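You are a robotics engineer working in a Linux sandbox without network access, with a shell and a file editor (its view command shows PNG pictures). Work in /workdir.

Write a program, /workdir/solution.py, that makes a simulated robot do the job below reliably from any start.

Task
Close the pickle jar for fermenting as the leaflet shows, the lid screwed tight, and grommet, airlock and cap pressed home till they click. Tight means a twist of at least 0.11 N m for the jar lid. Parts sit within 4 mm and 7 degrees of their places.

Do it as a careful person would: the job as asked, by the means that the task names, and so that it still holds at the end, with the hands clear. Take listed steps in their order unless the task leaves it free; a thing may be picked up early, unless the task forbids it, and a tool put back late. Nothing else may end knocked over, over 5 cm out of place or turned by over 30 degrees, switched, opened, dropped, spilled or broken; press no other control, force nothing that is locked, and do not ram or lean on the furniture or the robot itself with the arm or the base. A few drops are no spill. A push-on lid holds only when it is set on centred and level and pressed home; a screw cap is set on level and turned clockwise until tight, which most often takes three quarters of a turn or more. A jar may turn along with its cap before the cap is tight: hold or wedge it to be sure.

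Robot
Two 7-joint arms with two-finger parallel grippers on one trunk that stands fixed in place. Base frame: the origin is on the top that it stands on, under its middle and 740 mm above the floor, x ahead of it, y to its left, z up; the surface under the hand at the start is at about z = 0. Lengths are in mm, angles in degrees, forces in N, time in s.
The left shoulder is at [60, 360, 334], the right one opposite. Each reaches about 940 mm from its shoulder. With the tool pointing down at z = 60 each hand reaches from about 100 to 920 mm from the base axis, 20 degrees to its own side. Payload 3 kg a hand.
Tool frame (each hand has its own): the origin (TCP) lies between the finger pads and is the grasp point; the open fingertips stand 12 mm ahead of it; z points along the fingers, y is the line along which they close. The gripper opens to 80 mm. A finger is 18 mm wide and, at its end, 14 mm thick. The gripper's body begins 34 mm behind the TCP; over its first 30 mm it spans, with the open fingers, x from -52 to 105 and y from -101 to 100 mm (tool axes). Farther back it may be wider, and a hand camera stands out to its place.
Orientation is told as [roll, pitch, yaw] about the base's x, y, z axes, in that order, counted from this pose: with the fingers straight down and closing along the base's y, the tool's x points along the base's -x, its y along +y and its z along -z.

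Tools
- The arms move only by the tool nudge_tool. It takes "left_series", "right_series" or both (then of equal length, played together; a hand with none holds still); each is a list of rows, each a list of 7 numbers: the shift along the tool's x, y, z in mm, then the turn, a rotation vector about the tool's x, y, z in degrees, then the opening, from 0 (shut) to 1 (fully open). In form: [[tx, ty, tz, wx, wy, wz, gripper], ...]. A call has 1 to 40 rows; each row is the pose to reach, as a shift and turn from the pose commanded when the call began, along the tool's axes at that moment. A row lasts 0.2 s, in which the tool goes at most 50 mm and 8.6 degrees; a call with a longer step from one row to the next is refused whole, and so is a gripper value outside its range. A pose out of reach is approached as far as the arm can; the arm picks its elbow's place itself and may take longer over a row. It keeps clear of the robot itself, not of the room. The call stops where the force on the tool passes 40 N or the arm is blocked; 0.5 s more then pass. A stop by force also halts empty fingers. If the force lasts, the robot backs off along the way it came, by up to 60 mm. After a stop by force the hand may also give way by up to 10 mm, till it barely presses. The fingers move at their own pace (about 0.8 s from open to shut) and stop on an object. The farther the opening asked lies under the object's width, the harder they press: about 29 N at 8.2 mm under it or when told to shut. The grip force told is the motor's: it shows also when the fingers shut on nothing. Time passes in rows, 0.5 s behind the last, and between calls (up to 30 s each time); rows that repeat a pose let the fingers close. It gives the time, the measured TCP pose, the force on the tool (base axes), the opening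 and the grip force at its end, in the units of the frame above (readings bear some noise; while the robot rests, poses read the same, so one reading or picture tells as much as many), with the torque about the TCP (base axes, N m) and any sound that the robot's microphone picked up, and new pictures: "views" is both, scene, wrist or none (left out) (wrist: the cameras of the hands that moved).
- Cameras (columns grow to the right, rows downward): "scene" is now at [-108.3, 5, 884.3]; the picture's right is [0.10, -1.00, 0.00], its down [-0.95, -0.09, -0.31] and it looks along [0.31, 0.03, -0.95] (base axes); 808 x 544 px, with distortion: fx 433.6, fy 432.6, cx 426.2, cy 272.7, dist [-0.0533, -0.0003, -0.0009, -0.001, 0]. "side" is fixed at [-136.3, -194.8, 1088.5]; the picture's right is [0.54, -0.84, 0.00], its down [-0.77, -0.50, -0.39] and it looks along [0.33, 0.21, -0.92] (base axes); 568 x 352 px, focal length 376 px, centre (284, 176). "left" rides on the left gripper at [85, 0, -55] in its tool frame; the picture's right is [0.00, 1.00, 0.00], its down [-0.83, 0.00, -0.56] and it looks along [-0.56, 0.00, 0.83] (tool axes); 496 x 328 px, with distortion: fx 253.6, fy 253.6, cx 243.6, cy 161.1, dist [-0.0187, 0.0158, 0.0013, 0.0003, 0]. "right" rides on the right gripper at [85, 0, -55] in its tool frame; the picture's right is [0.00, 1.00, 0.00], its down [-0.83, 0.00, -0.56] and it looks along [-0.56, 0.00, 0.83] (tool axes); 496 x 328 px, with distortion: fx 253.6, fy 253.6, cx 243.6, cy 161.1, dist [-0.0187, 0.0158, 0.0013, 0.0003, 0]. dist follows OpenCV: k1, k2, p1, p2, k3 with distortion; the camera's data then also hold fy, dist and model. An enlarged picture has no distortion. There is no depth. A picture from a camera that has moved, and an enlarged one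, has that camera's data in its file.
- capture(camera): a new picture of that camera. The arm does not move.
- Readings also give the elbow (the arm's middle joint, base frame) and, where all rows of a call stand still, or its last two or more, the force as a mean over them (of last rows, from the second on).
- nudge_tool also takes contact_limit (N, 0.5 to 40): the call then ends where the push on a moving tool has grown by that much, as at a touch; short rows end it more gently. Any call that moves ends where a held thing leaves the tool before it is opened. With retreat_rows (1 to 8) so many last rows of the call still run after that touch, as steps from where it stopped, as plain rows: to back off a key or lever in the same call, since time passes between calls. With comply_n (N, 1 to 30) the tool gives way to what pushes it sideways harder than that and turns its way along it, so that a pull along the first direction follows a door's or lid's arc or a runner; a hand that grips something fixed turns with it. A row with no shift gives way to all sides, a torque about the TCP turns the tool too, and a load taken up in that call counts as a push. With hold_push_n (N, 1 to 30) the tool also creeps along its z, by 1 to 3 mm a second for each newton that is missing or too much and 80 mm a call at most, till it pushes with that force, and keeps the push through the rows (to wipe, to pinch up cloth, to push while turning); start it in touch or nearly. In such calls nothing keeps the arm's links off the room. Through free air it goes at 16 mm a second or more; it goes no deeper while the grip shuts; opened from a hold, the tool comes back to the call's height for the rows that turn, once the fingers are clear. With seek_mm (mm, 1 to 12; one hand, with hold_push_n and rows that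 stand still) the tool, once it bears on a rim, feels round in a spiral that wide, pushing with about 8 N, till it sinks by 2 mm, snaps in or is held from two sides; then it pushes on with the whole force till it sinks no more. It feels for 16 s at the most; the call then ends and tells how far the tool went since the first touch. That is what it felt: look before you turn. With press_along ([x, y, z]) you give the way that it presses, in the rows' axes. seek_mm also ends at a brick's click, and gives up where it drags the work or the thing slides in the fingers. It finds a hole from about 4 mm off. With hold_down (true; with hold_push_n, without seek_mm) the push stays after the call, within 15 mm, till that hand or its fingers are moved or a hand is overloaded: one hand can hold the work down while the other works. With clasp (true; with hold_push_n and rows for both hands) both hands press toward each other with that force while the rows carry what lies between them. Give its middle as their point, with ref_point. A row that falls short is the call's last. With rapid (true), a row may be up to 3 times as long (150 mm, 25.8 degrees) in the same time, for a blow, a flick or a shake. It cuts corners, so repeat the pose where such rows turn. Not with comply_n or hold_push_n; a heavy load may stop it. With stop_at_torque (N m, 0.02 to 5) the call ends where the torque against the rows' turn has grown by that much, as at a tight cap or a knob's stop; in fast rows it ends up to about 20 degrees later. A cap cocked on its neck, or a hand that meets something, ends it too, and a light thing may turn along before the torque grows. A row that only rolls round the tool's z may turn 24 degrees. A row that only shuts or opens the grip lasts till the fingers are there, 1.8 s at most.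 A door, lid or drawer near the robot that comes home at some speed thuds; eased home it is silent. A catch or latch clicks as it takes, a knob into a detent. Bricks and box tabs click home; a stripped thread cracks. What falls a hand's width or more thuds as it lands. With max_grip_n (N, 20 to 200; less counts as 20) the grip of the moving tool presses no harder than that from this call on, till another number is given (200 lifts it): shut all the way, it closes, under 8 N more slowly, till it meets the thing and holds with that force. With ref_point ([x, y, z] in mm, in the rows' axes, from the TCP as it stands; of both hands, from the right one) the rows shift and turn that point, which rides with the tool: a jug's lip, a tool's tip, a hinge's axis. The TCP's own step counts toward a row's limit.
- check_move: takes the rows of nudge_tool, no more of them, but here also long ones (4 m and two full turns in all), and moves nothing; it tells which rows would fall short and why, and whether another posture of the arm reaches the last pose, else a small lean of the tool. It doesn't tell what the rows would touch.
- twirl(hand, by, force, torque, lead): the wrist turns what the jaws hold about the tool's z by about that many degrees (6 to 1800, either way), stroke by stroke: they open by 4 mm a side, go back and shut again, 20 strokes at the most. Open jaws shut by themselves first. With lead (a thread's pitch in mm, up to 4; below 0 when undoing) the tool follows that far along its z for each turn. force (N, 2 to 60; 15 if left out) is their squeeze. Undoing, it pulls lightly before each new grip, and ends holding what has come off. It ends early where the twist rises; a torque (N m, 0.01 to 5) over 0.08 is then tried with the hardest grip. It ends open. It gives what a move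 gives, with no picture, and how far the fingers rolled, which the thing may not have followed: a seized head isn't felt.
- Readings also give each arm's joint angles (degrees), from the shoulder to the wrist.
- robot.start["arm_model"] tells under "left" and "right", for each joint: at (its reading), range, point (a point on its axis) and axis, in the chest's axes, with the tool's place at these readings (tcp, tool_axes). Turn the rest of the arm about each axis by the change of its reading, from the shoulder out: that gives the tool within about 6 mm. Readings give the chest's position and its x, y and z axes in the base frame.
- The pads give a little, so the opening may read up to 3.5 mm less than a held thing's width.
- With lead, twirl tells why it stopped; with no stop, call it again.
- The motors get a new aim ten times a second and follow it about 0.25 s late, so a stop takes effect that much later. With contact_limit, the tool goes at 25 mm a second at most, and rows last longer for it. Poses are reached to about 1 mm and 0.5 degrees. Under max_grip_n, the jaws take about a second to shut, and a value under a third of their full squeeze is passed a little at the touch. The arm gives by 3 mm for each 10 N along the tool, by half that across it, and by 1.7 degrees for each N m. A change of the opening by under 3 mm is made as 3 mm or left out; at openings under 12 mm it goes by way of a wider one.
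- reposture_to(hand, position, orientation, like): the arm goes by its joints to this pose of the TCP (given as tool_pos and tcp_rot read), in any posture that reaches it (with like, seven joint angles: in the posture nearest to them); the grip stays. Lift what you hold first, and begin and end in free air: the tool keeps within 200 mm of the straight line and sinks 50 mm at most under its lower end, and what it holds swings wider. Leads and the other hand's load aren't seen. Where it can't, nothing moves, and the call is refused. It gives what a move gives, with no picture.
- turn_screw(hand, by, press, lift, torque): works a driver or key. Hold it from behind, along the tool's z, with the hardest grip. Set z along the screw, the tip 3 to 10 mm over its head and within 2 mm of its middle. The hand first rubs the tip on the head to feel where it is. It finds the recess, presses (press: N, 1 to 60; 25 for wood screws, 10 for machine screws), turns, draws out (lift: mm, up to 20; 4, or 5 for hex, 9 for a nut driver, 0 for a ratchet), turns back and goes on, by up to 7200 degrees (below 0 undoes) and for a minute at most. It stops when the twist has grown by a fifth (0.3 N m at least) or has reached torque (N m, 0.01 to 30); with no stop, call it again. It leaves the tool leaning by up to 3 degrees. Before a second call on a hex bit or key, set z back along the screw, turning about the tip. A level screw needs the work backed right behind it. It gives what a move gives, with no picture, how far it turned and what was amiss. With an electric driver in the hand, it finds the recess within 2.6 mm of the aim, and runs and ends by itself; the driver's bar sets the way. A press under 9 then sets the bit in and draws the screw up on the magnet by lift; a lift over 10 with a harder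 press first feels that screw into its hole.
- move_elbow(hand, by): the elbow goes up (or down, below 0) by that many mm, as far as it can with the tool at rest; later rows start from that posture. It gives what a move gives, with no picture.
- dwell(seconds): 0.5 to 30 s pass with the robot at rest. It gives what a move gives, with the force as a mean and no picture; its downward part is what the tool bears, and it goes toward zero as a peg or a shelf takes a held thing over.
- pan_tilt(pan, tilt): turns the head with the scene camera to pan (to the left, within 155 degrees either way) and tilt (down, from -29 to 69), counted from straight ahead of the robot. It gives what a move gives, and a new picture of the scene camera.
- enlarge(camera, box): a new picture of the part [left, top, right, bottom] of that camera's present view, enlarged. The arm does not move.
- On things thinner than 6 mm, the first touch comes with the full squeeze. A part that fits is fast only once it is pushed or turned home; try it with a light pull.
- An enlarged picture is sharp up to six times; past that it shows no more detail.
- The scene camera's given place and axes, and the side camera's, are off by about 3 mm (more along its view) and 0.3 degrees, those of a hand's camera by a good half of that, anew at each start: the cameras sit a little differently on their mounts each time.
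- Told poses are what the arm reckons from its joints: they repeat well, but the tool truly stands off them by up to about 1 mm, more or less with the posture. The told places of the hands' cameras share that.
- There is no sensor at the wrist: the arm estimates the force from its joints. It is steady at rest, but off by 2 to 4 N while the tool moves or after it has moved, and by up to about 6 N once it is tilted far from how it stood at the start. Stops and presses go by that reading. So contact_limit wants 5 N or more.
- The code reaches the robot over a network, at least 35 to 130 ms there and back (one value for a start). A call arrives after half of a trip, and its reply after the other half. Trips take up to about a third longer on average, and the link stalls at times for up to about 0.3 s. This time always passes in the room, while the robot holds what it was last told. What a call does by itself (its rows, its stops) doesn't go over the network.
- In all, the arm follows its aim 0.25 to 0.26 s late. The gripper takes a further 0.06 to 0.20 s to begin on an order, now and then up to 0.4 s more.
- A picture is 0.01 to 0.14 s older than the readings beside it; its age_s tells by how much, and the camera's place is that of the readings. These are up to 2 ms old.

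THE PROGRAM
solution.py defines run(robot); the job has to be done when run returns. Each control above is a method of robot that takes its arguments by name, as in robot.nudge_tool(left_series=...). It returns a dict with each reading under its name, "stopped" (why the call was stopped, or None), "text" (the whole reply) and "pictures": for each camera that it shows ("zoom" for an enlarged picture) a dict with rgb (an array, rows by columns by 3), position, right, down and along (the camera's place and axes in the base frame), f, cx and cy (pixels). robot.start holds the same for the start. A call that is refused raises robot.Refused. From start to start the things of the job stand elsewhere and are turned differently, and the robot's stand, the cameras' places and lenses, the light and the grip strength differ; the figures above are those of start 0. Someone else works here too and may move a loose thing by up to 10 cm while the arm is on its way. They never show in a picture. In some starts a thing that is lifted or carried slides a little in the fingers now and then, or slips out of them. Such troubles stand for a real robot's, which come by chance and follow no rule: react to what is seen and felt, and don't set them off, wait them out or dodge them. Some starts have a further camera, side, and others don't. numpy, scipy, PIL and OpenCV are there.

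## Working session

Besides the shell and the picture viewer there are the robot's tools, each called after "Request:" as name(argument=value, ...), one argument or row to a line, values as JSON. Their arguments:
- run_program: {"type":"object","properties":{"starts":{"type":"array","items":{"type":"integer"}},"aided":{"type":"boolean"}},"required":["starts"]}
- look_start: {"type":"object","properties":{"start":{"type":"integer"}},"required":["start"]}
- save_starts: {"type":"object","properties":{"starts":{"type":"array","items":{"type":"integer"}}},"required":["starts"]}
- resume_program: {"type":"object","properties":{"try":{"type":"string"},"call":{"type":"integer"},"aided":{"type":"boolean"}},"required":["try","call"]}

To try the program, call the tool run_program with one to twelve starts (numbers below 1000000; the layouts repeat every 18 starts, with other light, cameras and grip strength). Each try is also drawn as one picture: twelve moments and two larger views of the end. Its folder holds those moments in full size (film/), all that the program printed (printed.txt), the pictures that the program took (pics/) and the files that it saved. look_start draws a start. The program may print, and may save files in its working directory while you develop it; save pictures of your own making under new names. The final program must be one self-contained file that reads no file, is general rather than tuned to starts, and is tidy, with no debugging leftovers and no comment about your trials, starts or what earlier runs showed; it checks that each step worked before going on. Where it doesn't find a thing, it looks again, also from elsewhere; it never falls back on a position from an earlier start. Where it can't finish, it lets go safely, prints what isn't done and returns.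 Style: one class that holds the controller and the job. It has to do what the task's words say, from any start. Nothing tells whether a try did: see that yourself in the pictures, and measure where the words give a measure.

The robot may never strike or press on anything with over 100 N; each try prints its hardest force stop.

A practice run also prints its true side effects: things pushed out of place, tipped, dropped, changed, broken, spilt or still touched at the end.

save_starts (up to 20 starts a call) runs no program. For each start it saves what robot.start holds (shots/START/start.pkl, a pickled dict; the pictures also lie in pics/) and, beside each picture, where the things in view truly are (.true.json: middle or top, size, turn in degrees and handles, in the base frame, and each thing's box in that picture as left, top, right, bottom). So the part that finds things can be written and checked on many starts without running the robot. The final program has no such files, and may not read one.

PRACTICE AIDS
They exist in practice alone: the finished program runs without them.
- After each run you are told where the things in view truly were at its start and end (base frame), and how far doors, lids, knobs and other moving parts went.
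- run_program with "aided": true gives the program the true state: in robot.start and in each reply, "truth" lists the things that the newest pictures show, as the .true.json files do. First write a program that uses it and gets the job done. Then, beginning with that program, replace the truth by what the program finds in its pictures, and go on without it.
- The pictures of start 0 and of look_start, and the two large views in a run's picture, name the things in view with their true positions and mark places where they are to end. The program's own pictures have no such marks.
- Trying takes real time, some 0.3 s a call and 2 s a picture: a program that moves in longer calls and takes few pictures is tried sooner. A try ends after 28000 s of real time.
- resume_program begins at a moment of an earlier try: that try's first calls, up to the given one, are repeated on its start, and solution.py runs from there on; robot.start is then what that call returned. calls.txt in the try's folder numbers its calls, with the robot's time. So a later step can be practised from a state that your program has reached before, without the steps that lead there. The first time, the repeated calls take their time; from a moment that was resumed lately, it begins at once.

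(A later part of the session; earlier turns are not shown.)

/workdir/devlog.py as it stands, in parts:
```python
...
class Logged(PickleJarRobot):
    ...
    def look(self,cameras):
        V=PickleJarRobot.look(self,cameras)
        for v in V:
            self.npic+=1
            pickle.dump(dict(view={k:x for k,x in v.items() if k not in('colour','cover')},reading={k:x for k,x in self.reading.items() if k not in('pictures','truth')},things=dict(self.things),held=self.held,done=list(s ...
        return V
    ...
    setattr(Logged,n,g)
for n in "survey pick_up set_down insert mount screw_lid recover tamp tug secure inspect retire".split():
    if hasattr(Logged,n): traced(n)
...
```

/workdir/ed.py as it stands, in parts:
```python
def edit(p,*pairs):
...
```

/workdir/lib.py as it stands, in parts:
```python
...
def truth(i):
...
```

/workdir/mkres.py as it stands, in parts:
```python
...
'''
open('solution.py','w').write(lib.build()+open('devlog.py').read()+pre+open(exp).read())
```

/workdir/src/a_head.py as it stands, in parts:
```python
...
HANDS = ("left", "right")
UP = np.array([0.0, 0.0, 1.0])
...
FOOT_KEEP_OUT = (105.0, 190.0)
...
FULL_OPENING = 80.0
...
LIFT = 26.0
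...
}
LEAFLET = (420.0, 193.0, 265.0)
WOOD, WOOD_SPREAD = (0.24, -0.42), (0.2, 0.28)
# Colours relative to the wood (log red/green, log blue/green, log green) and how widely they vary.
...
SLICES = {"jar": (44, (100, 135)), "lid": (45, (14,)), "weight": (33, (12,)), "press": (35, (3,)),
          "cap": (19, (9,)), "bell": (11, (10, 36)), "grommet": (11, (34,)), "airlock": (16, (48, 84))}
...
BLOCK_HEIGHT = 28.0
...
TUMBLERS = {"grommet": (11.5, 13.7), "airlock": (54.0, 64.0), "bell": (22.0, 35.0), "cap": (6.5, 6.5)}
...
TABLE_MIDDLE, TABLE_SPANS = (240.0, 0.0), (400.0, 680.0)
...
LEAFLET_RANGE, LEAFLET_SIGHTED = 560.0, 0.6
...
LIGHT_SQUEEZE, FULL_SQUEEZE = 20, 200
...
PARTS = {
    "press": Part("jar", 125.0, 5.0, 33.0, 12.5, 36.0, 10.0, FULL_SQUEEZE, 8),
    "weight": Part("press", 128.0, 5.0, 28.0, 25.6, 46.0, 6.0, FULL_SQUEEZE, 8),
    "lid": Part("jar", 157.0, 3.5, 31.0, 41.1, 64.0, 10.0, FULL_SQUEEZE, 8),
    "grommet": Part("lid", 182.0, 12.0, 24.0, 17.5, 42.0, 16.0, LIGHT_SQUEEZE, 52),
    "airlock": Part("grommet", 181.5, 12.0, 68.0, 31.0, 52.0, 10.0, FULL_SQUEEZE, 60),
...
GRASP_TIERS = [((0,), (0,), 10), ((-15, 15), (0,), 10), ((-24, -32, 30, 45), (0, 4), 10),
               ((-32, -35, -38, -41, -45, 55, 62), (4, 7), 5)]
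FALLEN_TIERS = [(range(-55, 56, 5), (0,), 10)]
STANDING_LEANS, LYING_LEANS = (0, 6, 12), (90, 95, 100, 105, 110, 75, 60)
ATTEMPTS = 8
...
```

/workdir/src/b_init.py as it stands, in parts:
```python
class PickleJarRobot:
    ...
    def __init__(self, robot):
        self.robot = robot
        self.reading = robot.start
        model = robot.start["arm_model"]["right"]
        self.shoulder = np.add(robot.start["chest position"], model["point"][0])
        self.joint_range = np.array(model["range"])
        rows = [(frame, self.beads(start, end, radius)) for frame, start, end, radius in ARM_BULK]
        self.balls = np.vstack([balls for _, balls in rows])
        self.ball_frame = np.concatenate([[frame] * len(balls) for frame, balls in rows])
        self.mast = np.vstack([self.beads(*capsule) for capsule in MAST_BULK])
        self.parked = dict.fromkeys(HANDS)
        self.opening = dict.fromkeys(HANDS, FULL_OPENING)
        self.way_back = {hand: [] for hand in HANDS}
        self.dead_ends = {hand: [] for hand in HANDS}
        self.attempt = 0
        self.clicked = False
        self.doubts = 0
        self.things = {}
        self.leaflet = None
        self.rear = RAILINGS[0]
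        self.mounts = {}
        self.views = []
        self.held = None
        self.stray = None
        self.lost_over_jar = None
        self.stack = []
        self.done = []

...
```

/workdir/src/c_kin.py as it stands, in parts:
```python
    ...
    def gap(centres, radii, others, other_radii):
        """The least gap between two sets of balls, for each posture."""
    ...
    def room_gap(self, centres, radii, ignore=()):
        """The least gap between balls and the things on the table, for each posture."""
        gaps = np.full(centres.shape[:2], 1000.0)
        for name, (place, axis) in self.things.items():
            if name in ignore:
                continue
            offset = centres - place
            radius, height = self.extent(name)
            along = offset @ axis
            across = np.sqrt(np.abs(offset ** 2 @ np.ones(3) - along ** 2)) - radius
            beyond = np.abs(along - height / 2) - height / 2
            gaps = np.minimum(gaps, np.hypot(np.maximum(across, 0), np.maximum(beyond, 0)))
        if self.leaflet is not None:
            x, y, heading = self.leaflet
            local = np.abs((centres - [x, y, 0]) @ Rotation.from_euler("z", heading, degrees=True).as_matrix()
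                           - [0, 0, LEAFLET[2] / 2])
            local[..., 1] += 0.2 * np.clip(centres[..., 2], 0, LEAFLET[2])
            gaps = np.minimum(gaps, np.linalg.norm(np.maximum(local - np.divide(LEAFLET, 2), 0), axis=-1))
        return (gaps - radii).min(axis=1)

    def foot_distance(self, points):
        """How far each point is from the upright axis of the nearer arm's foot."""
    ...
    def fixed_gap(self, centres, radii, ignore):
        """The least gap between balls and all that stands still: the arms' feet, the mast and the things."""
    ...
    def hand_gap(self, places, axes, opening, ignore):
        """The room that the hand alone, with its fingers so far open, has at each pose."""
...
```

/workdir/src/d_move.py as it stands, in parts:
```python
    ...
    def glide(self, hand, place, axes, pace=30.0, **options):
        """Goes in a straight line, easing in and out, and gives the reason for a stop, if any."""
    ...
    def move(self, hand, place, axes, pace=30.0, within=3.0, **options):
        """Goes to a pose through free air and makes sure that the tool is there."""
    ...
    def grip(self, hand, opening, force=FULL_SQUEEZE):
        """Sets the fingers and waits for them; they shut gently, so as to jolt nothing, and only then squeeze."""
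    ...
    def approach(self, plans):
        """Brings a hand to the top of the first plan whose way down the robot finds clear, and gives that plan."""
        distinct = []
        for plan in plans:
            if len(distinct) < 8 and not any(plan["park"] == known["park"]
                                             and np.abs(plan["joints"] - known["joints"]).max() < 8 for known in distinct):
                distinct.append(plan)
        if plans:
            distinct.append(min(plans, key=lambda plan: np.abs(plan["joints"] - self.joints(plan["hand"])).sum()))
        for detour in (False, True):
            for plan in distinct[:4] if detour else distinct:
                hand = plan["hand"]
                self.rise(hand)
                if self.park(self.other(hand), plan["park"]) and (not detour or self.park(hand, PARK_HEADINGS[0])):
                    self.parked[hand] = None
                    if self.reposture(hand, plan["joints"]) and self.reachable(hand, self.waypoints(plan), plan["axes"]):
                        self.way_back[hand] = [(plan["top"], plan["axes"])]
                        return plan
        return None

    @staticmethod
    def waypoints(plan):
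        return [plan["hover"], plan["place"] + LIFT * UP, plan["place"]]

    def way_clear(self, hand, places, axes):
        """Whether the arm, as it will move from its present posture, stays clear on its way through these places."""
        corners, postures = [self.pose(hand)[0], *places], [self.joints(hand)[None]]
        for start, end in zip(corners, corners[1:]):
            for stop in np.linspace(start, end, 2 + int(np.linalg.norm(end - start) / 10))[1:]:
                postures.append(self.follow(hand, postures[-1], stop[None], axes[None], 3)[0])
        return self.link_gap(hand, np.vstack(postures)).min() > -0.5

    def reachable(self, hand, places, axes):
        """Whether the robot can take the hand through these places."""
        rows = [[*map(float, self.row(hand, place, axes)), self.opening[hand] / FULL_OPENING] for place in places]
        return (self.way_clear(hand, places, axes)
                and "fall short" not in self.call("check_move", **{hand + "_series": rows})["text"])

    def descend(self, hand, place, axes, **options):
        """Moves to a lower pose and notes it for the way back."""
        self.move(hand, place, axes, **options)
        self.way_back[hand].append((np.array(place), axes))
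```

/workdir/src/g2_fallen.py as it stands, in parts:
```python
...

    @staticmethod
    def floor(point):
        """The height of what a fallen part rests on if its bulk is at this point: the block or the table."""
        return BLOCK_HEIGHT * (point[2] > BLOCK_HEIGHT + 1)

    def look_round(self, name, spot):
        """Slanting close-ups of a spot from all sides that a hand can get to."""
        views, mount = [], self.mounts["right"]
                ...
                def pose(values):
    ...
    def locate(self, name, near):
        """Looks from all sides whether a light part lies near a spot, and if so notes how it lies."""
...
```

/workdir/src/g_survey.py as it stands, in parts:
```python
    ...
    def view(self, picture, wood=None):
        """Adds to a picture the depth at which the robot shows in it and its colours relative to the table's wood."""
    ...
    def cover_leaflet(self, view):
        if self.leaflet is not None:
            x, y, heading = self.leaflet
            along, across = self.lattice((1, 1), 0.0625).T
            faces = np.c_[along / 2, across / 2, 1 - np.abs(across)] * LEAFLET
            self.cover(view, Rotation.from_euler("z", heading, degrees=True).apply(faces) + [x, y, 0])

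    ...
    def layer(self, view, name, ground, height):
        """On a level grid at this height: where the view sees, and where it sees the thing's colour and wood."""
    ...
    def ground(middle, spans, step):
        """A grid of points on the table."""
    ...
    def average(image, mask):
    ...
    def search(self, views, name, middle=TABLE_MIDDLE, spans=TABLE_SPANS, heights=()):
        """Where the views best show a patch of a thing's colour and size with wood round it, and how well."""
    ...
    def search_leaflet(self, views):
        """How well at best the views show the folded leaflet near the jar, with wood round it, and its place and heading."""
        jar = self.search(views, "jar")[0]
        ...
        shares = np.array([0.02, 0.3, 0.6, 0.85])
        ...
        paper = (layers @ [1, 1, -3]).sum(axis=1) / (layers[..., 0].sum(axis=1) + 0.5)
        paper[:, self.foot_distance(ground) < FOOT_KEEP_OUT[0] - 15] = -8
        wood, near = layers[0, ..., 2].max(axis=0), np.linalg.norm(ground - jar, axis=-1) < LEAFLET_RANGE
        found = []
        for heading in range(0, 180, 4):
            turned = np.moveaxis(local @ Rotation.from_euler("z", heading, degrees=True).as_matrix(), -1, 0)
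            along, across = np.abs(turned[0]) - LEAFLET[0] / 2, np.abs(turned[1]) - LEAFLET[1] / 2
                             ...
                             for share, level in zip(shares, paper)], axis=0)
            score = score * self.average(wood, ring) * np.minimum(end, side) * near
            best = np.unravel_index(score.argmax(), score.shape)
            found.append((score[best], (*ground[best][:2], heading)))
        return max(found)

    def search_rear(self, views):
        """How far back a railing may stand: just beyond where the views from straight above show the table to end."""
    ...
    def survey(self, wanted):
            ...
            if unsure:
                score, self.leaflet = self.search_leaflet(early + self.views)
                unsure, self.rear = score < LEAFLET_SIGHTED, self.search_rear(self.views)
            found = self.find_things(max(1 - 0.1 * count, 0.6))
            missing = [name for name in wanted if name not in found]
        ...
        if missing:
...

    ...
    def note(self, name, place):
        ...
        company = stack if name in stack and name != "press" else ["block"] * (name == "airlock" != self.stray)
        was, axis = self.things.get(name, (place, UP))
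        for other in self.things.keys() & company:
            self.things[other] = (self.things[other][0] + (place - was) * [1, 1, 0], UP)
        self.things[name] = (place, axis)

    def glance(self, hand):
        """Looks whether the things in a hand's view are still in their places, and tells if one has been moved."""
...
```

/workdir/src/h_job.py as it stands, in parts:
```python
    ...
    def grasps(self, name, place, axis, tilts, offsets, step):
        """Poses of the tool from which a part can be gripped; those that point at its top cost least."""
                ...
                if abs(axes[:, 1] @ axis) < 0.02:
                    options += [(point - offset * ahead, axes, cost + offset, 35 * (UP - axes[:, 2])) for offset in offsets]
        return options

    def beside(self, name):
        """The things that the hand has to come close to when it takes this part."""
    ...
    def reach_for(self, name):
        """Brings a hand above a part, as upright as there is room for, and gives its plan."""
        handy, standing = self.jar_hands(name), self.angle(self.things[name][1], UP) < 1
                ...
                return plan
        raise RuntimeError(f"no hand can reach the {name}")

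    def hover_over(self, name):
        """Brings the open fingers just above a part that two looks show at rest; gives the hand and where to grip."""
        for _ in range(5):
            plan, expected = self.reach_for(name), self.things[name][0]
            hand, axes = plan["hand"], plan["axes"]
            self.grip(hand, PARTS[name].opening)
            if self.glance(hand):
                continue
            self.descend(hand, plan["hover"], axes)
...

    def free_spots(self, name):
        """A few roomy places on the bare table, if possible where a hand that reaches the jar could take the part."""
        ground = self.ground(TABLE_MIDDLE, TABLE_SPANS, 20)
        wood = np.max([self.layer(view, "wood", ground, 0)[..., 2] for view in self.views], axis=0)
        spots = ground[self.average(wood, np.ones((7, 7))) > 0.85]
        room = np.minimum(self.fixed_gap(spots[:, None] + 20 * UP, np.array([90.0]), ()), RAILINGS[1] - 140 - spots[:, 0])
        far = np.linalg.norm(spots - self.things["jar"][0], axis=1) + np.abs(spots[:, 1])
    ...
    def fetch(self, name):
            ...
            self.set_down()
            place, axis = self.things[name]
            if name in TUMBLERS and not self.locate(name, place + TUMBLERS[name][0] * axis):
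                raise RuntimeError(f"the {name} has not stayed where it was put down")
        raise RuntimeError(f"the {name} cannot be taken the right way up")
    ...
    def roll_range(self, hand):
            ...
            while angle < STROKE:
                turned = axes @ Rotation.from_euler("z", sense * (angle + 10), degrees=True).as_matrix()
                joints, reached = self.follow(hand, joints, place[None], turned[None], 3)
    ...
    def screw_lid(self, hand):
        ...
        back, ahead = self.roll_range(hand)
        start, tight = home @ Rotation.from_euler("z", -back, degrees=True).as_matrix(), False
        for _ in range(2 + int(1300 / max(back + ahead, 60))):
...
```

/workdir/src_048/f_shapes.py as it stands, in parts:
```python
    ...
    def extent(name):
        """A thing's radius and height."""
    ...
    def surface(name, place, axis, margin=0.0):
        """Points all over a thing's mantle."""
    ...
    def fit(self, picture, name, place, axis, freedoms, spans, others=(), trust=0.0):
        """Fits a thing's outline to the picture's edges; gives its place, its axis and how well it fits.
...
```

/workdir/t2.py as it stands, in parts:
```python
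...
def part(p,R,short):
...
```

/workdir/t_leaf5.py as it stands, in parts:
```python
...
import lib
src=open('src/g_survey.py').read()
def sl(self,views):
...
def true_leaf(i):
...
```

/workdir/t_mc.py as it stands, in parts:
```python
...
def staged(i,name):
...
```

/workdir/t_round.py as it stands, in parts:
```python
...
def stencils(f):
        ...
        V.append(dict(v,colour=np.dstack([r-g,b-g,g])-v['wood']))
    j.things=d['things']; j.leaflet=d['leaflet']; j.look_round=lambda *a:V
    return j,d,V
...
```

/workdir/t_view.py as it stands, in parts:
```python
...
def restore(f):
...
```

View /workdir/v/a.png

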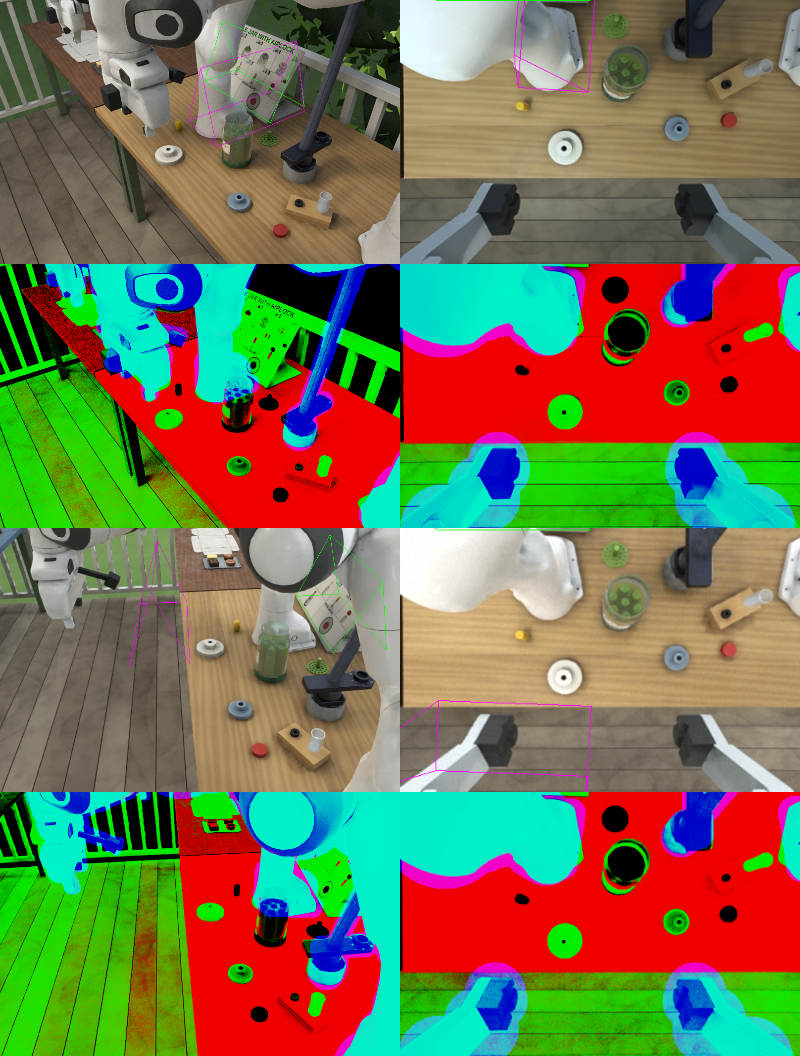

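```bash
cd /workdir && cat t_leaf.py | head -30; grep -h LEAF runs/050_start113/log.txt | head; grep -h LEAF runs/050_start131/log.txt | head
```

```text
from t_view import *
def first_views(r):
    fs=sorted(glob.glob(r+'/view*.pkl')); V=[]; t0=None
    for f in fs[:4]:
        j,d=restore(f)
        if V and len(V)>=2 and d['reading']['time']!=t0: break
        t0=d['reading']['time']; V.append(j.view(d['view']))
    return j,d,V
if __name__=='__main__':
  for r in sorted(glob.glob(sys.argv[1])):
    j,d,V=first_views(r)
    t=d['truth'].get('leaflet') or truth(int(r.split('start')[1])).get('leaflet',dict(centre=[0,0],yaw=0))
    j.things={}; L=j.search_leaflet(V); s=0
    print(r,len(V),np.round(L),'%.2f'%s,t['centre'][:2],t['yaw']%180)
   LEAF 4 0.37 [-42.0, -234.0, 24.0] None None
   LEAF 6 0.38 [-42.0, -234.0, 24.0] None None
   LEAF 8 0.44 [-42.0, -234.0, 24.0] None None
   LEAF 10 0.43 [-42.0, -234.0, 28.0] None None
   LEAF 12 0.48 [-78.0, -254.0, 28.0] None None
   LEAF 14 0.50 [-78.0, -254.0, 28.0] None None
   LEAF 4 0.25 [444.0, -268.0, 104.0] None None
   LEAF 6 0.34 [-42.0, -234.0, 28.0] None None
   LEAF 8 0.37 [-56.0, -248.0, 24.0] None None
   LEAF 10 0.43 [-48.0, -238.0, 28.0] None None
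   LEAF 12 0.46 [-78.0, -258.0, 28.0] None None
   LEAF 14 0.48 [-78.0, -258.0, 28.0] None None
```

```bash
cd /workdir && cat t_view.py | head -30; cat > /tmp/x.py <<'E'
from ed import *
edit('g_survey.py',
('''        paper[:, self.foot_distance(ground) < FOOT_KEEP_OUT[0] - 15] = -8
        wood, near = layers[0, ..., 2].max(axis=0), np.linalg.norm(ground - jar, axis=-1) < LEAFLET_RANGE
''','''        wood, apart = layers[0, ..., 2].max(axis=0), np.linalg.norm(ground - jar, axis=-1)
        # It cannot stand where the jar, the mast or an arm's foot does.
        taken = np.float32(np.min([apart, np.linalg.norm(ground, axis=-1), self.foot_distance(ground) - 40], axis=0) < 35)
'''),
('''            score = score * self.average(wood, ring) * np.minimum(end, side) * near
''','''            free = self.average(taken, np.maximum(along, across) < 0) < 0.001
            score = score * self.average(wood, ring) * np.minimum(end, side) * free * (apart < LEAFLET_RANGE)
'''),
('''                unsure, self.rear = score < LEAFLET_SIGHTED, self.search_rear(self.views)
''','''                unsure, self.rear = score < LEAFLET_SIGHTED or not count, self.search_rear(self.views)
'''))
E
PYTHONPATH=. python3 /tmp/x.py
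cat > t_leaf10.py <<'E'
from t_leaf5 import *
from multiprocessing import Pool
def one(r):
    i=int(r.split('start')[1]); first=int(re.search(r'fit(\d+)',(sorted(glob.glob(r+'/fit*.pkl'))+['fit999'])[0].split('/')[-1]).group(1))
    V=[];out=[]; t=true_leaf(i%18)
    fs=[f for f in sorted(glob.glob(r+'/view*.pkl')) if int(f[-7:-4])<first][:14]
    for f in fs:
        j,d=restore(f)
        if d['things'] and set(d['things'])>=set(SLICES) and d['leaflet'] is not None and 'hand' in d['view'] and d['view']['along'][2]>-.99: break
        v=j.view(d['view'])
        if v: V.append(v)
    j.things={}; j.stack=[]
    for n in sorted({min(k,len(V)) for k in (4,6,8,14)}):
        s,L=j.search_leaflet(V[:n]); out.append((n,round(float(s),2),round(np.linalg.norm(np.array(L[:2])-t[:2])),round(abs((L[2]-t[2]+90)%180-90)),np.round(L).astype(int).tolist() if np.linalg.norm(np.array(L[:2])-t[:2])>100 else ''))
    return i%18,r,out
if __name__=='__main__':
    for o in sorted(Pool(2).map(one,sorted(sum((glob.glob(a) for a in sys.argv[1:]),[])),1)): print(*o)
E
time python3 t_leaf10.py 'runs/050*' ; time python3 t_leaf9.py
```

```text
from lib import *
def restore(f):
    d=pickle.load(open(f,'rb')); i=int(re.search(r'start(\d+)',f).group(1)); j=bot(i%18)
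    j.reading=d['reading']; j.things=d['things']; j.held=d['held']; j.done=d['done']; j.leaflet=d['leaflet']
    j.picture=lambda c:d['view']
    return j,d
if __name__=='__main__':
  for f in sys.argv[1:]:
    j,d=restore(f); v=j.view(d['view']); print(f,'uncovered',(v['cover']>0).mean(),j.search([v],'press',j.things['press'][0][:2],(125,125)))
    v=j.look(['right'])[0]; print('   with leaflet',(v['cover']>0).mean(),j.search([v],'press',j.things['press'][0][:2],(125,125)))
2 runs/050_start110 [(4, 0.59, 24, 8, ''), (6, 0.77, 6, 0, '')]
4 runs/050_start112 [(4, 0.73, 6, 2, '')]
5 runs/050_start113 [(4, 0.28, 188, 58, [-142, -284, 32]), (6, 0.35, 725, 2, [498, -324, 88]), (8, 0.4, 725, 2, [498, -324, 88]), (14, 0.44, 730, 2, [492, -274, 88])]
5 runs/050_start131 [(4, 0.25, 686, 14, [444, -268, 104]), (6, 0.27, 664, 2, [448, -494, 92]), (8, 0.29, 232, 58, [-96, -258, 32]), (14, 0.39, 204, 38, [-138, -268, 52])]
6 runs/050_start114 [(4, 0.19, 17, 1, ''), (6, 0.39, 17, 3, ''), (8, 0.46, 8, 1, ''), (14, 0.57, 5, 1, '')]
7 runs/050_start115 [(4, 0.85, 8, 0, '')]
8 runs/050_start116 [(4, 1.15, 4, 1, '')]
9 runs/050_start117 [(4, 0.75, 8, 0, '')]
10 runs/050_start118 [(4, 0.89, 45, 1, '')]
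11 runs/050_start119 [(4, 0.67, 63, 0, '')]
13 runs/050_start103 [(4, 0.97, 66, 3, '')]
14 runs/050_start104 [(4, 0.86, 8, 1, '')]
[(4, 94, 0.5, 18, 2, -160), (5, 23, 0.36, 738, 30, -190), (5, 95, 0.28, 743, 2, -190), (5, 59, 0.43, 606, 26, -190), (6, 96, 0.55, 55, 15, -160), (6, 78, 0.57, 15, 3, -160), (9, 9, 0.49, 10, 0, -160), (11, 83, 0.48, 4, 0, -160), (11, 29, 0.82, 23, 8, -160)]
54 0.845
[(5, -190), (5, -190), (5, -190), (5, -190), (5, -200), (5, -190), (8, -160), (8, -160), (8, -170)]
real	0m29.653s
user	0m42.658s
sys	0m1.276s

real	1m49.153s
user	1m44.657s
sys	0m0.503s
```

```bash
cd /workdir && cat > t_leaf11.py <<'E'
from t_leaf5 import *
from multiprocessing import Pool
def share(j,V,L):
    g=j.ground((0,0),(210,96),8).reshape(-1,3); P=Rotation.from_euler('z',L[2],degrees=True).apply(g)+[L[0],L[1],0]
    lay=np.array([j.layer(v,'leaflet',P[None],5)[0] for v in V]); return round(float(lay[...,2].max(0).mean()),2)
def one(r):
    i=int(r.split('start')[1]); first=int(re.search(r'fit(\d+)',(sorted(glob.glob(r+'/fit*.pkl'))+['fit999'])[0].split('/')[-1]).group(1))
    V=[];out=[]; t=true_leaf(i%18)
    fs=[f for f in sorted(glob.glob(r+'/view*.pkl')) if int(f[-7:-4])<first][:14]
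    for f in fs:
        j,d=restore(f)
        if d['things'] and set(d['things'])>=set(SLICES) and d['leaflet'] is not None and 'hand' in d['view'] and d['view']['along'][2]>-.99: break
        v=j.view(d['view'])
        if v: V.append(v)
    if not V: return i%18,r,None
    o=[share(j,V,t)]
    if i%18==5: o+=[share(j,V,L) for L in ([-142,-284,32],[-96,-258,32],[-138,-268,52],[498,-324,88])]
    return i%18,r[5:],len(V),o
if __name__=='__main__':
    for o in sorted(Pool(2).map(one,sorted(sum((glob.glob(a) for a in sys.argv[1:]),[])),1)): print(*o,end=' | ')
E
time python3 t_leaf11.py 'runs/050*' 'runs/048*' 'runs/046*'
```

```text
0 046_start90 4 [0.07] | 1 048_start91 4 [0.12] | 2 048_start92 4 [0.08] | 2 050_start110 6 [0.09] | 3 048_start93 4 [0.08] | 4 048_start94 4 [0.11] | 4 050_start112 4 [0.06] | 5 048_start95 14 [0.06, 0.34, 0.42, 0.39, 0.47] | 5 050_start113 14 [0.04, 0.36, 0.44, 0.41, 0.39] | 5 050_start131 14 [0.05, 0.4, 0.48, 0.44, 0.39] | 6 048_start96 4 [0.05] | 6 050_start114 14 [0.09] | 7 046_start79 4 [0.07] | 7 048_start97 4 [0.09] | 7 050_start115 4 [0.05] | 8 046_start80 4 [0.08] | 8 048_start98 4 [0.08] | 8 050_start116 4 [0.07] | 9 046_start81 4 [0.09] | 9 048_start99 4 [0.11] | 9 050_start117 4 [0.06] | 10 046_start82 4 [0.07] | 10 048_start100 4 [0.08] | 10 050_start118 4 [0.06] | 11 046_start83 4 [0.05] | 11 048_start101 4 [0.1] | 11 050_start119 4 [0.06] | 12 046_start84 4 [0.1] | 12 048_start102 4 [0.07] | 13 046_start85 4 [0.08] | 13 050_start103 4 [0.08] | 14 046_start86 4 [0.08] | 14 050_start104 4 [0.08] | 15 046_start87 4 [0.08] | 16 046_start88 4 [0.08] | 17 046_start89 4 [0.08] | 
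real	0m4.090s
user	0m3.656s
sys	0m0.881s
```

```bash
cd /workdir && cat > /tmp/x.py <<'E'
from ed import *
edit('g_survey.py',
('''        # It cannot stand where the jar, the mast or an arm's foot does.
        taken = np.float32(np.min([apart, np.linalg.norm(ground, axis=-1), self.foot_distance(ground) - 40], axis=0) < 35)
''','''        # It cannot stand on bare wood, still less where the jar, the mast or an arm's foot does.
        solid = np.min([apart, np.linalg.norm(ground, axis=-1), self.foot_distance(ground) - 40], axis=0) < 35
'''),
('''            free = self.average(taken, np.maximum(along, across) < 0) < 0.001
''','''            free = self.average(wood + 100 * solid, np.maximum(along, across) < 0) < 0.2
'''))
E
PYTHONPATH=. python3 /tmp/x.py
time python3 t_leaf10.py 'runs/050*' 'runs/048_start9[4569]' ; time python3 t_leaf9.py
```

```text
2 runs/050_start110 [(4, 0.59, 24, 8, ''), (6, 0.77, 6, 0, '')]
4 runs/048_start94 [(4, 0.46, 8, 2, '')]
4 runs/050_start112 [(4, 0.73, 6, 2, '')]
5 runs/048_start95 [(4, 0.14, 140, 46, [-172, -324, 44]), (6, 0.15, 507, 30, [-332, 36, 120]), (8, 0.18, 507, 30, [-332, 36, 120]), (14, 0.19, 519, 30, [-342, 46, 120])]
5 runs/050_start113 [(4, 0.19, 137, 54, [-182, -324, 36]), (6, 0.18, 134, 58, [-202, -324, 32]), (8, 0.21, 134, 58, [-202, -324, 32]), (14, 0.23, 125, 58, [-238, -334, 32])]
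5 runs/050_start131 [(4, 0.12, 138, 50, [-166, -328, 40]), (6, 0.16, 134, 46, [-162, -334, 44]), (8, 0.16, 138, 46, [-166, -328, 44]), (14, 0.25, 69, 22, '')]
6 runs/048_start96 [(4, 0.45, 50, 15, '')]
6 runs/050_start114 [(4, 0.19, 17, 1, ''), (6, 0.39, 17, 3, ''), (8, 0.46, 8, 1, ''), (14, 0.57, 5, 1, '')]
7 runs/050_start115 [(4, 0.85, 8, 0, '')]
8 runs/050_start116 [(4, 1.15, 4, 1, '')]
9 runs/048_start99 [(4, 0.61, 6, 4, '')]
9 runs/050_start117 [(4, 0.75, 8, 0, '')]
10 runs/050_start118 [(4, 0.89, 45, 1, '')]
11 runs/050_start119 [(4, 0.67, 63, 0, '')]
13 runs/050_start103 [(4, 0.97, 66, 3, '')]
14 runs/050_start104 [(4, 0.86, 8, 1, '')]
[(4, 94, 0.5, 18, 2, -160), (5, 23, 0.35, 45, 2, -190), (5, 95, 0.19, 504, 34, -190), (5, 59, 0.36, 144, 2, -190), (6, 96, 0.53, 41, 15, -160), (6, 78, 0.57, 15, 3, -160), (9, 9, 0.49, 10, 0, -160), (11, 83, 0.48, 4, 0, -160), (11, 29, 0.82, 23, 8, -160)]
54 0.845
[(5, -190), (5, -190), (5, -190), (5, -190), (5, -200), (5, -190), (8, -160), (8, -160), (8, -170)]
real	0m37.787s
user	0m54.360s
sys	0m0.859s

real	2m0.413s
user	1m45.228s
sys	0m0.589s
```

```bash
cd /workdir && grep -n '"block"\|BLOCK' src/*.py; python3 - <<'E'
from lib import *
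for i in range(0,18,2):
    T=truth(i); b,g,a=T['block'],T['grommet'],T['airlock']
    d=np.subtract(a['centre'],g['centre']); print(b['size'],np.round(np.add(a['centre'],g['centre'])[:2]/2-b['centre'][:2],1),round(np.hypot(*d[:2]),1),round(np.degrees(np.arctan2(d[1],d[0]))%180),b['yaw']%180)
E
```

```text
src/a_head.py:75:    "block": ([(60, 0, 28)], []),
src/a_head.py:96:BLOCK_HEIGHT = 28.0
src/c_kin.py:146:        return np.min([self.fixed_gap(*fingers, ignore), self.fixed_gap(*body, set(ignore) - {"block"}),
src/g2_fallen.py:7:        return BLOCK_HEIGHT * (point[2] > BLOCK_HEIGHT + 1)
src/g2_fallen.py:96:        views = self.covered(self.look_round(name, near), self.things.keys() - {name, "block"})
src/g2_fallen.py:115:        views = self.covered(self.views, self.things.keys() - {name, "block"} | set(self.stack))
src/g_survey.py:212:            self.things["block"] = ((self.things["grommet"][0] + self.things["airlock"][0]) / 2 * [1, 1, 0], UP)
src/g_survey.py:218:        company = stack if name in stack and name != "press" else ["block"] * (name == "airlock" != self.stray)
src/h_job.py:33:        apart = np.linalg.norm((self.things[name][0] - self.things.get("block", [np.inf])[0])[:2])
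src/h_job.py:34:        return (name, "block") if apart < self.extent("block")[0] + self.extent(name)[0] else (name,)
[120.0, 60.0, 28.0] [-0.5  1. ] 62.4 106 106.0Traceback (most recent call last):
  File "<stdin>", line 3, in <module>
KeyError: 'block'
```

```bash
cd /workdir && python3 - <<'E'
from lib import *
for i in range(0,18):
    T=truth(i)
    if 'block' not in T: print(i,list(T)); continue
    b,g,a=T['block'],T['grommet'],T['airlock']
    d=np.subtract(a['centre'],g['centre']); print(b['size'],np.round(np.add(a['centre'],g['centre'])[:2]/2-b['centre'][:2],1),round(np.hypot(*d[:2]),1),round(np.degrees(np.arctan2(d[1],d[0]))%180),b['yaw']%180)
E
```

```text
[120.0, 60.0, 28.0] [-0.5  1. ] 62.4 106 106.0
[120.0, 60.0, 28.0] [1.  1.5] 61.5 83 83.0
2 ['jar', 'press', 'weight', 'bell', 'lid', 'grommet', 'airlock', 'cap', 'leaflet']
[120.0, 60.0, 28.0] [-0.5  1.5] 62.2 114 113.0
[120.0, 60.0, 28.0] [0.5 1. ] 62.2 85 86.0
5 ['jar', 'press', 'weight', 'bell', 'lid', 'grommet', 'airlock', 'cap']
[120.0, 60.0, 28.0] [-0.5  0.5] 62.8 104 104.0
[120.0, 60.0, 28.0] [-0.5  1. ] 62.4 74 74.0
[120.0, 60.0, 28.0] [ 1. -1.] 62.0 111 111.0
[120.0, 60.0, 28.0] [-0.5  1. ] 62.2 116 116.0
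[120.0, 60.0, 28.0] [-0.5  1.5] 62.4 78 78.0
[120.0, 60.0, 28.0] [0. 1.] 61.6 103 103.0
[120.0, 60.0, 28.0] [0. 1.] 62.1 75 74.0
[120.0, 60.0, 28.0] [0.5 1. ] 62.3 60 59.0
14 ['jar', 'press', 'weight', 'bell', 'lid', 'grommet', 'airlock', 'cap', 'leaflet']
15 ['jar', 'press', 'weight', 'bell', 'lid', 'grommet', 'airlock', 'cap', 'leaflet']
[120.0, 60.0, 28.0] [-0.5  0.5] 61.4 83 84.0
[120.0, 60.0, 28.0] [0.5 1. ] 62.4 84 84.0
```

```bash
cd /workdir && cp -r src src_050 && cat > /tmp/x.py <<'E'
from ed import *
edit('a_head.py',
('''    "block": ([(60, 0, 28)], []),
''',''),
('''LEAFLET = (420.0, 193.0, 265.0)
''','''# Length, width and height of the folded leaflet, and of the block that the grommet and the airlock stand in.
LEAFLET, BLOCK = (420.0, 193.0, 265.0), (126.0, 66.0, 28.0)
'''),
('''BLOCK_HEIGHT = 28.0
''',''),
('''(4, 7), 5)]''','''(4, 7), 5), (range(-45, 61, 5), (11, 15), 10)]'''))
edit('b_init.py',('''        self.leaflet = None
''','''        self.leaflet = None
        self.block = None
'''))
edit('c_kin.py',
('''        if self.leaflet is not None:
            x, y, heading = self.leaflet
            local = np.abs((centres - [x, y, 0]) @ Rotation.from_euler("z", heading, degrees=True).as_matrix()
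                           - [0, 0, LEAFLET[2] / 2])
            local[..., 1] += 0.2 * np.clip(centres[..., 2], 0, LEAFLET[2])
            gaps = np.minimum(gaps, np.linalg.norm(np.maximum(local - np.divide(LEAFLET, 2), 0), axis=-1))
        return (gaps - radii).min(axis=1)
''','''        for stand, size, taper in ((self.leaflet, LEAFLET, 0.2), (None if "block" in ignore else self.block, BLOCK, 0)):
            if stand is not None:
                x, y, heading = stand
                local = np.abs((centres - [x, y, size[2] / 2]) @ self.turn(heading))
                local[..., 1] += taper * np.clip(centres[..., 2], 0, size[2])
                gaps = np.minimum(gaps, np.linalg.norm(np.maximum(local - np.divide(size, 2), 0), axis=-1))
        return (gaps - radii).min(axis=1)
'''),
('''    @staticmethod
    def beads(''','''    @staticmethod
    def turn(angle):
        """The matrix of a turn about z."""
        return Rotation.from_euler("z", angle, degrees=True).as_matrix()

    @staticmethod
    def beads('''))
edit('g2_fallen.py',
('BLOCK_HEIGHT * (point[2] > BLOCK_HEIGHT + 1)','BLOCK[2] * (point[2] > BLOCK[2] + 1)'),
('self.things.keys() - {name, "block"})','self.things.keys() - {name})'),
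('self.things.keys() - {name, "block"} |','self.things.keys() - {name} |'))
edit('g_survey.py',
('''            self.things["block"] = ((self.things["grommet"][0] + self.things["airlock"][0]) / 2 * [1, 1, 0], UP)
''','''            one, another = (self.things[name][0][:2] for name in ("grommet", "airlock"))
            self.block = np.r_[(one + another) / 2, np.degrees(np.arctan2(*(one - another)[::-1]))]
'''),
('''        company = stack if name in stack and name != "press" else ["block"] * (name == "airlock" != self.stray)
        was, axis = self.things.get(name, (place, UP))
        for other in self.things.keys() & company:
            self.things[other] = (self.things[other][0] + (place - was) * [1, 1, 0], UP)
''','''        was, axis = self.things.get(name, (place, UP))
        for other in self.things.keys() & stack if name in stack and name != "press" else ():
            self.things[other] = (self.things[other][0] + (place - was) * [1, 1, 0], UP)
        if name == "airlock" != self.stray and self.block is not None:
            self.block[:2] += (place - was)[:2]
'''),
('''Rotation.from_euler("z", heading, degrees=True).apply(faces) + [x, y, 0]''','''faces @ self.turn(-heading) + [x, y, 0]'''),
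('''local @ Rotation.from_euler("z", heading, degrees=True).as_matrix(), -1, 0)''','''local @ self.turn(heading), -1, 0)'''),
('''                score, self.leaflet = self.search_leaflet(early + self.views)
''','''                score, stand = self.search_leaflet(early + self.views)
                self.leaflet = stand if score > LEAFLET_SIGHTED / 2 else None
'''))
edit('h_job.py',
('''        apart = np.linalg.norm((self.things[name][0] - self.things.get("block", [np.inf])[0])[:2])
        return (name, "block") if apart < self.extent("block")[0] + self.extent(name)[0] else (name,)
''','''        return (name, "block") if name in TUMBLERS and self.floor(self.bulk_of(name)) else (name,)
'''),
('''    def beside(self, name):''','''    def middle(self, name):
        """Where the bulk of a light part lies."""
        place, axis = self.things[name]
        return place + TUMBLERS[name][0] * axis

    def beside(self, name):'''),
('self.bulk_of(name)','self.middle(name)'),
('''            place, axis = self.things[name]
            if name in TUMBLERS and not self.locate(name, place + TUMBLERS[name][0] * axis):
''','''            if name in TUMBLERS and not self.locate(name, self.middle(name)):
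'''),
('''axes @ Rotation.from_euler("z", sense * (angle + 10), degrees=True).as_matrix()''','''axes @ self.turn(sense * (angle + 10))'''),
('''home @ Rotation.from_euler("z", -back, degrees=True).as_matrix(), False''','''home @ self.turn(-back), False'''),
('''                    options += [(point - offset * ahead, axes, cost + offset, 35 * (UP - axes[:, 2])) for offset in offsets]
''','''                    options += [(point - offset * ahead, axes, cost + offset, 35 * (UP - axes[:, 2]))
                                for offset in offsets if offset < 9 + PARTS[name].width / 6]
'''))
E
PYTHONPATH=. python3 /tmp/x.py; cat t_reach.py | head -20; grep -n 'from_euler("z"' src/*.py
```

```text
from lib import *
from t_view import restore
def st(f):
    j,d=restore(f); j.stack=list(d['done']); return j,d
def best(j,name,verbose=False):
    handy=j.jar_hands()
    for least in (5,0):
        for k,tier in enumerate(GRASP_TIERS):
            for hands in (handy,[h for h in HANDS if h not in handy]):
                P=[p for p in j.plan(hands,j.grasps(name,*j.things[name],*tier),PARTS[name].opening,j.beside(name),(name,*j.things[name])) if p['room']>least]
                if P: return handy,least,k,P[0]['hand'],round(P[0]['room']),P[0]['park'],len(P)
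    return handy,None
if __name__=='__main__':
    j,d=st(sys.argv[1]); print({k:v[0].round() for k,v in j.things.items()},j.leaflet,j.stack); print(best(j,sys.argv[2]))
src/c_kin.py:12:        return Rotation.from_euler("z", angle, degrees=True).as_matrix()
src/h_job.py:170:        axes = Rotation.from_euler("z", np.arange(0, 360, 30)[:, None], degrees=True).apply([1, 0, 0])
```

```bash
cd /workdir && cat > /tmp/x.py <<'E'
from ed import *
edit('h_job.py',
('''        """Brings a hand above a part, as upright as there is room for, and gives its plan."""''','''        """Brings a hand above a part, as upright as there is room for, and gives its plan, or None."""'''),
('''        raise RuntimeError(f"no hand can reach the {name}")

''','''        return None

    def reach_anyhow(self, name):
        """Brings open fingers above a light part, however they may then close on it, and gives their plan, or None."""
        points, middle = self.surface(name, *self.things[name]), self.middle(name)
        sunk = np.r_[middle[:2], self.floor(middle) + 14 - PARTS[name].grasp]
        options = self.grasps(name, sunk, UP, *DRAG_TIER)
        for opening in (PARTS[name].opening, 62, FULL_OPENING):
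            fitting = [option for option in options if np.abs((points - middle) @ option[1][:, 1]).max() < opening / 2 - 5]
            plan = fitting and self.approach(self.plan(HANDS, fitting, opening, self.beside(name)))
            if plan:
                self.grip(plan["hand"], opening)
                return plan
        return None

    def drag_out(self, name):
        """Drags a light part out of a corner where it cannot be gripped properly, and looks how it then lies."""
        plan = name in TUMBLERS and self.reach_anyhow(name)
        if not plan:
            raise RuntimeError(f"no hand can reach the {name}")
        hand, place, axes, middle, beside = plan["hand"], plan["place"], plan["axes"], self.middle(name), self.beside(name)
        self.descend(hand, plan["hover"], axes)
        self.descend(hand, place + LIFT * UP, axes, within=0.8)
        spots = self.bare_spots()
        spots = spots[np.abs(np.linalg.norm((spots - middle)[:, :2], axis=1) - 75) < 25]
        for spot in spots[np.argsort(-self.fixed_gap(spots[:, None] + 20 * UP, np.zeros(1), [name]))]:
            way = np.linspace(0, spot - middle * [1, 1, 0], 8)[1:] + 2 * UP
            if (self.hand_gap(place + way, np.tile(axes, (len(way), 1, 1)), self.opening[hand], beside).min() > 0
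                    and self.reachable(hand, [place, place + way[-1], place + way[-1] + LIFT * UP], axes)):
                self.glide(hand, place, axes, pace=5, contact_limit=8)
                self.stray, opening = name, self.opening[hand]
                self.grip(hand, 0, LIGHT_SQUEEZE)
                self.glide(hand, place + way[-1], axes, pace=5, contact_limit=10)
                middle += (self.pose(hand)[0] - place) * [1, 1, 0]
                self.grip(hand, opening)
                self.move(hand, self.pose(hand)[0] + LIFT * UP, axes, pace=12)
                if self.locate(name, middle):
                    return
                break
        raise RuntimeError(f"the {name} cannot be got out of its corner")

'''),
('''            plan, expected = self.reach_for(name), self.things[name][0]
''','''            plan, expected = self.reach_for(name), self.things[name][0]
            if not plan:
                self.drag_out(name)
                continue
'''),
('''    def free_spots(self, name):
        """A few roomy places on the bare table, if possible where a hand that reaches the jar could take the part."""
        ground = self.ground(TABLE_MIDDLE, TABLE_SPANS, 20)
        wood = np.max([self.layer(view, "wood", ground, 0)[..., 2] for view in self.views], axis=0)
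        spots = ground[self.average(wood, np.ones((7, 7))) > 0.85]
''','''    def bare_spots(self):
        """The points of a grid on the table round which the survey shows little but wood."""
        ground = self.ground(TABLE_MIDDLE, TABLE_SPANS, 20)
        wood = np.max([self.layer(view, "wood", ground, 0)[..., 2] for view in self.views], axis=0)
        return ground[self.average(wood, np.ones((7, 7))) > 0.85]

    def free_spots(self, name):
        """A few roomy places on the bare table, if possible where a hand that reaches the jar could take the part."""
        spots = self.bare_spots()
'''))
edit('a_head.py',('''FALLEN_TIERS = [(range(-55, 56, 5), (0,), 10)]
''','''FALLEN_TIERS, DRAG_TIER = [(range(-55, 56, 5), (0,), 10)], (range(-45, 61, 5), (0, 6, 11), 10)
'''))
E
PYTHONPATH=. python3 /tmp/x.py; cat t_92.py; cat t_mc.py; sed -n 1,12p t_view.py
```

```text
from t_view import *
fs=sorted(glob.glob('runs/048_start92/view*.pkl'))
V=[]
for f in fs:
    n=int(f[-7:-4])
    if 92<n<100:
        j,d=restore(f); v=j.view(d['view']); print(n,round(d['reading']['time']),np.round(d['view']['position']),v is not None)
        if v is not None and d['view']['position'][2]>500: V.append(v)
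j,d=restore('runs/048_start92/view109.pkl'); j.stack=list(d['done']); j.views=V
print({k:v[0].round() for k,v in j.things.items()},j.held,j.leaflet)
t=time.time(); print(j.jar_hands('bell')); S=j.free_spots('bell'); print(S,time.time()-t)
for s in S:
    t=time.time(); H=j.good_headings('bell',s); print(s,sorted({round(np.degrees(np.arctan2(h[1],h[0]))) for h in H}),round(time.time()-t,1))
"""Share of mover destinations from which a part cannot be taken. t_mc.py LAYOUTS N"""
from lib import *
import sys,pickle
def scene(i):
    j=bot(i); T=truth(i)
    for n in SLICES:
        t=T[n]; j.things[n]=(np.r_[t['centre'][:2],FOOT_HEIGHTS.get(n,0)],UP)
    j.things['block']=((j.things['grommet'][0]+j.things['airlock'][0])/2*[1,1,0],UP)
    l=T.get('leaflet',dict(centre=(478,-294),yaw=92)); j.leaflet=(l['centre'][0],l['centre'][1],l['yaw'])
    return j
def staged(i,name):
    j=scene(i)
    for n in list(PARTS)[:list(PARTS).index(name)]:
        j.things[n]=(j.seat(n),UP); j.stack.append(n)
    return j
def best(j,name):
    out=None
    for k,tier in enumerate(GRASP_TIERS):
        P=j.plan(HANDS,j.grasps(name,*j.things[name],*tier),PARTS[name].opening,j.beside(name),(name,*j.things[name]))
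        if P: return k,round(max(p['room'] for p in P))
def cases(i,N):
    rng=np.random.default_rng(i)
    for name in ('press','weight','lid','bell','cap'):
        for k in range(N):
            j=staged(i,name); was=j.things[name][0]
            for _ in range(50):
                a=rng.uniform(0,6.283); p=was+rng.uniform(58,82)*np.array([np.cos(a),np.sin(a),0])
                c=(p+10*UP)[None,None]; r=np.array([j.extent(name)[0]])
                if j.fixed_gap(c,r,(name,))[0]>15: break
            j.things[name]=(p,UP); yield name,j
if __name__=='__main__':
    bad=[]; n=0
    for i in eval(sys.argv[1]):
        for name,j in cases(i,int(sys.argv[2])):
            b=best(j,name); n+=1
            if not b: bad.append((i,name,j.things[name][0])); print(i,name,j.things[name][0].round(),'jar',j.things['jar'][0].round(),flush=True)
    print(len(bad),'of',n); pickle.dump(bad,open('mc_%d.pkl'%eval(sys.argv[1])[0],'wb'))
from lib import *
def restore(f):
    d=pickle.load(open(f,'rb')); i=int(re.search(r'start(\d+)',f).group(1)); j=bot(i%18)
    j.reading=d['reading']; j.things=d['things']; j.held=d['held']; j.done=d['done']; j.leaflet=d['leaflet']
    j.picture=lambda c:d['view']
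    return j,d
if __name__=='__main__':
  for f in sys.argv[1:]:
    j,d=restore(f); v=j.view(d['view']); print(f,'uncovered',(v['cover']>0).mean(),j.search([v],'press',j.things['press'][0][:2],(125,125)))
    v=j.look(['right'])[0]; print('   with leaflet',(v['cover']>0).mean(),j.search([v],'press',j.things['press'][0][:2],(125,125)))
```

```bash
cd /workdir && python3 - <<'E'
import re
s=open('t_view.py').read()
s=s.replace("    j.picture=lambda","    fixblock(j,d,i)\n    j.picture=lambda")
open('t_view.py','w').write(s)
s=open('t_round.py').read()
s=s.replace("j.look_round=lambda *a:V","j.look_round=lambda *a:V; fixblock(j,d,i)")
open('t_round.py','w').write(s)
s=open('t_mc.py').read()
s=s.replace("    j.things['block']=((j.things['grommet'][0]+j.things['airlock'][0])/2*[1,1,0],UP)\n","    fixblock(j,{},i); j.rear=-190 if i==5 else -160\n").replace("(478,-294),yaw=92","(-215,-457),yaw=90")
open('t_mc.py','w').write(s)
open('lib.py','a').write('''
def fixblock(j,d,i):
    b=j.things.pop('block',None); T=truth(i%18); g,a=np.array(T['grommet']['centre'][:2]),np.array(T['airlock']['centre'][:2])
    j.block=d.get('block',np.r_[(g+a)/2 if b is None else b[0][:2],np.degrees(np.arctan2(*(g-a)[::-1]))])
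''')
s=open('devlog.py').read()
s=s.replace("leaflet=self.leaflet,","leaflet=self.leaflet,block=self.block,")
s=s.replace('"survey pick_up','"drag_out survey pick_up')
open('devlog.py','w').write(s)
E
cat > t_mc2.py <<'E'
"""Fallen tumblers near obstacles: share that can be gripped properly, or dragged."""
from t_mc import *
from multiprocessing import Pool
def one(a):
    i,name,k=a; rng=np.random.default_rng([i,k,len(name)]); j=staged(i,name)
    j.approach=lambda plans: plans[0] if plans else None
    j.grip=lambda *a:None
    c=[j.things['jar'][0],j.things[name][0]][k%2]
    for _ in range(200):
        b=rng.uniform(0,6.283); axis=np.array([np.cos(b),np.sin(b),0]) if name!='cap' else UP*rng.choice([1,-1])
        a=rng.uniform(0,6.283); m=np.r_[c[:2]+rng.uniform(0,140)*np.array([np.cos(a),np.sin(a)]),0]
        p=m-TUMBLERS[name][0]*axis; p[2]-=j.surface(name,p,axis)[:,2].min()
        P=j.surface(name,p,axis)
        if j.room_gap(P[None],np.zeros(len(P)),(name,))[0]>0.5 and j.foot_distance(P).min()>95 and j.gap(P[None],np.zeros(len(P)),j.mast[:,:3],j.mast[:,3])[0]>0: break
    j.things[name]=(p,axis)
    pl=j.reach_for(name)
    if pl: return i,name,'ok'
    pl=j.reach_anyhow(name)
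    return i,name,'drag' if pl else 'none',np.round(m[:2]),round(np.linalg.norm((m-j.things['jar'][0])[:2])),round(float(j.foot_distance(m))),pl and round(pl['room'])
if __name__=='__main__':
    R=Pool(2).map(one,[(i,n,k) for i in range(18) for n in TUMBLERS for k in range(int(sys.argv[1]))],4)
    for r in R:
        if r[2]!='ok': print(*r)
    for n in TUMBLERS: print(n,[sum(r[1]==n and r[2]==w for r in R) for w in('ok','drag','none')])
E
time python3 t_mc2.py 4
```

```text
Still running in the background as job /tmp/bash_jobs.1000/48f138078065 (pid 8611).
```

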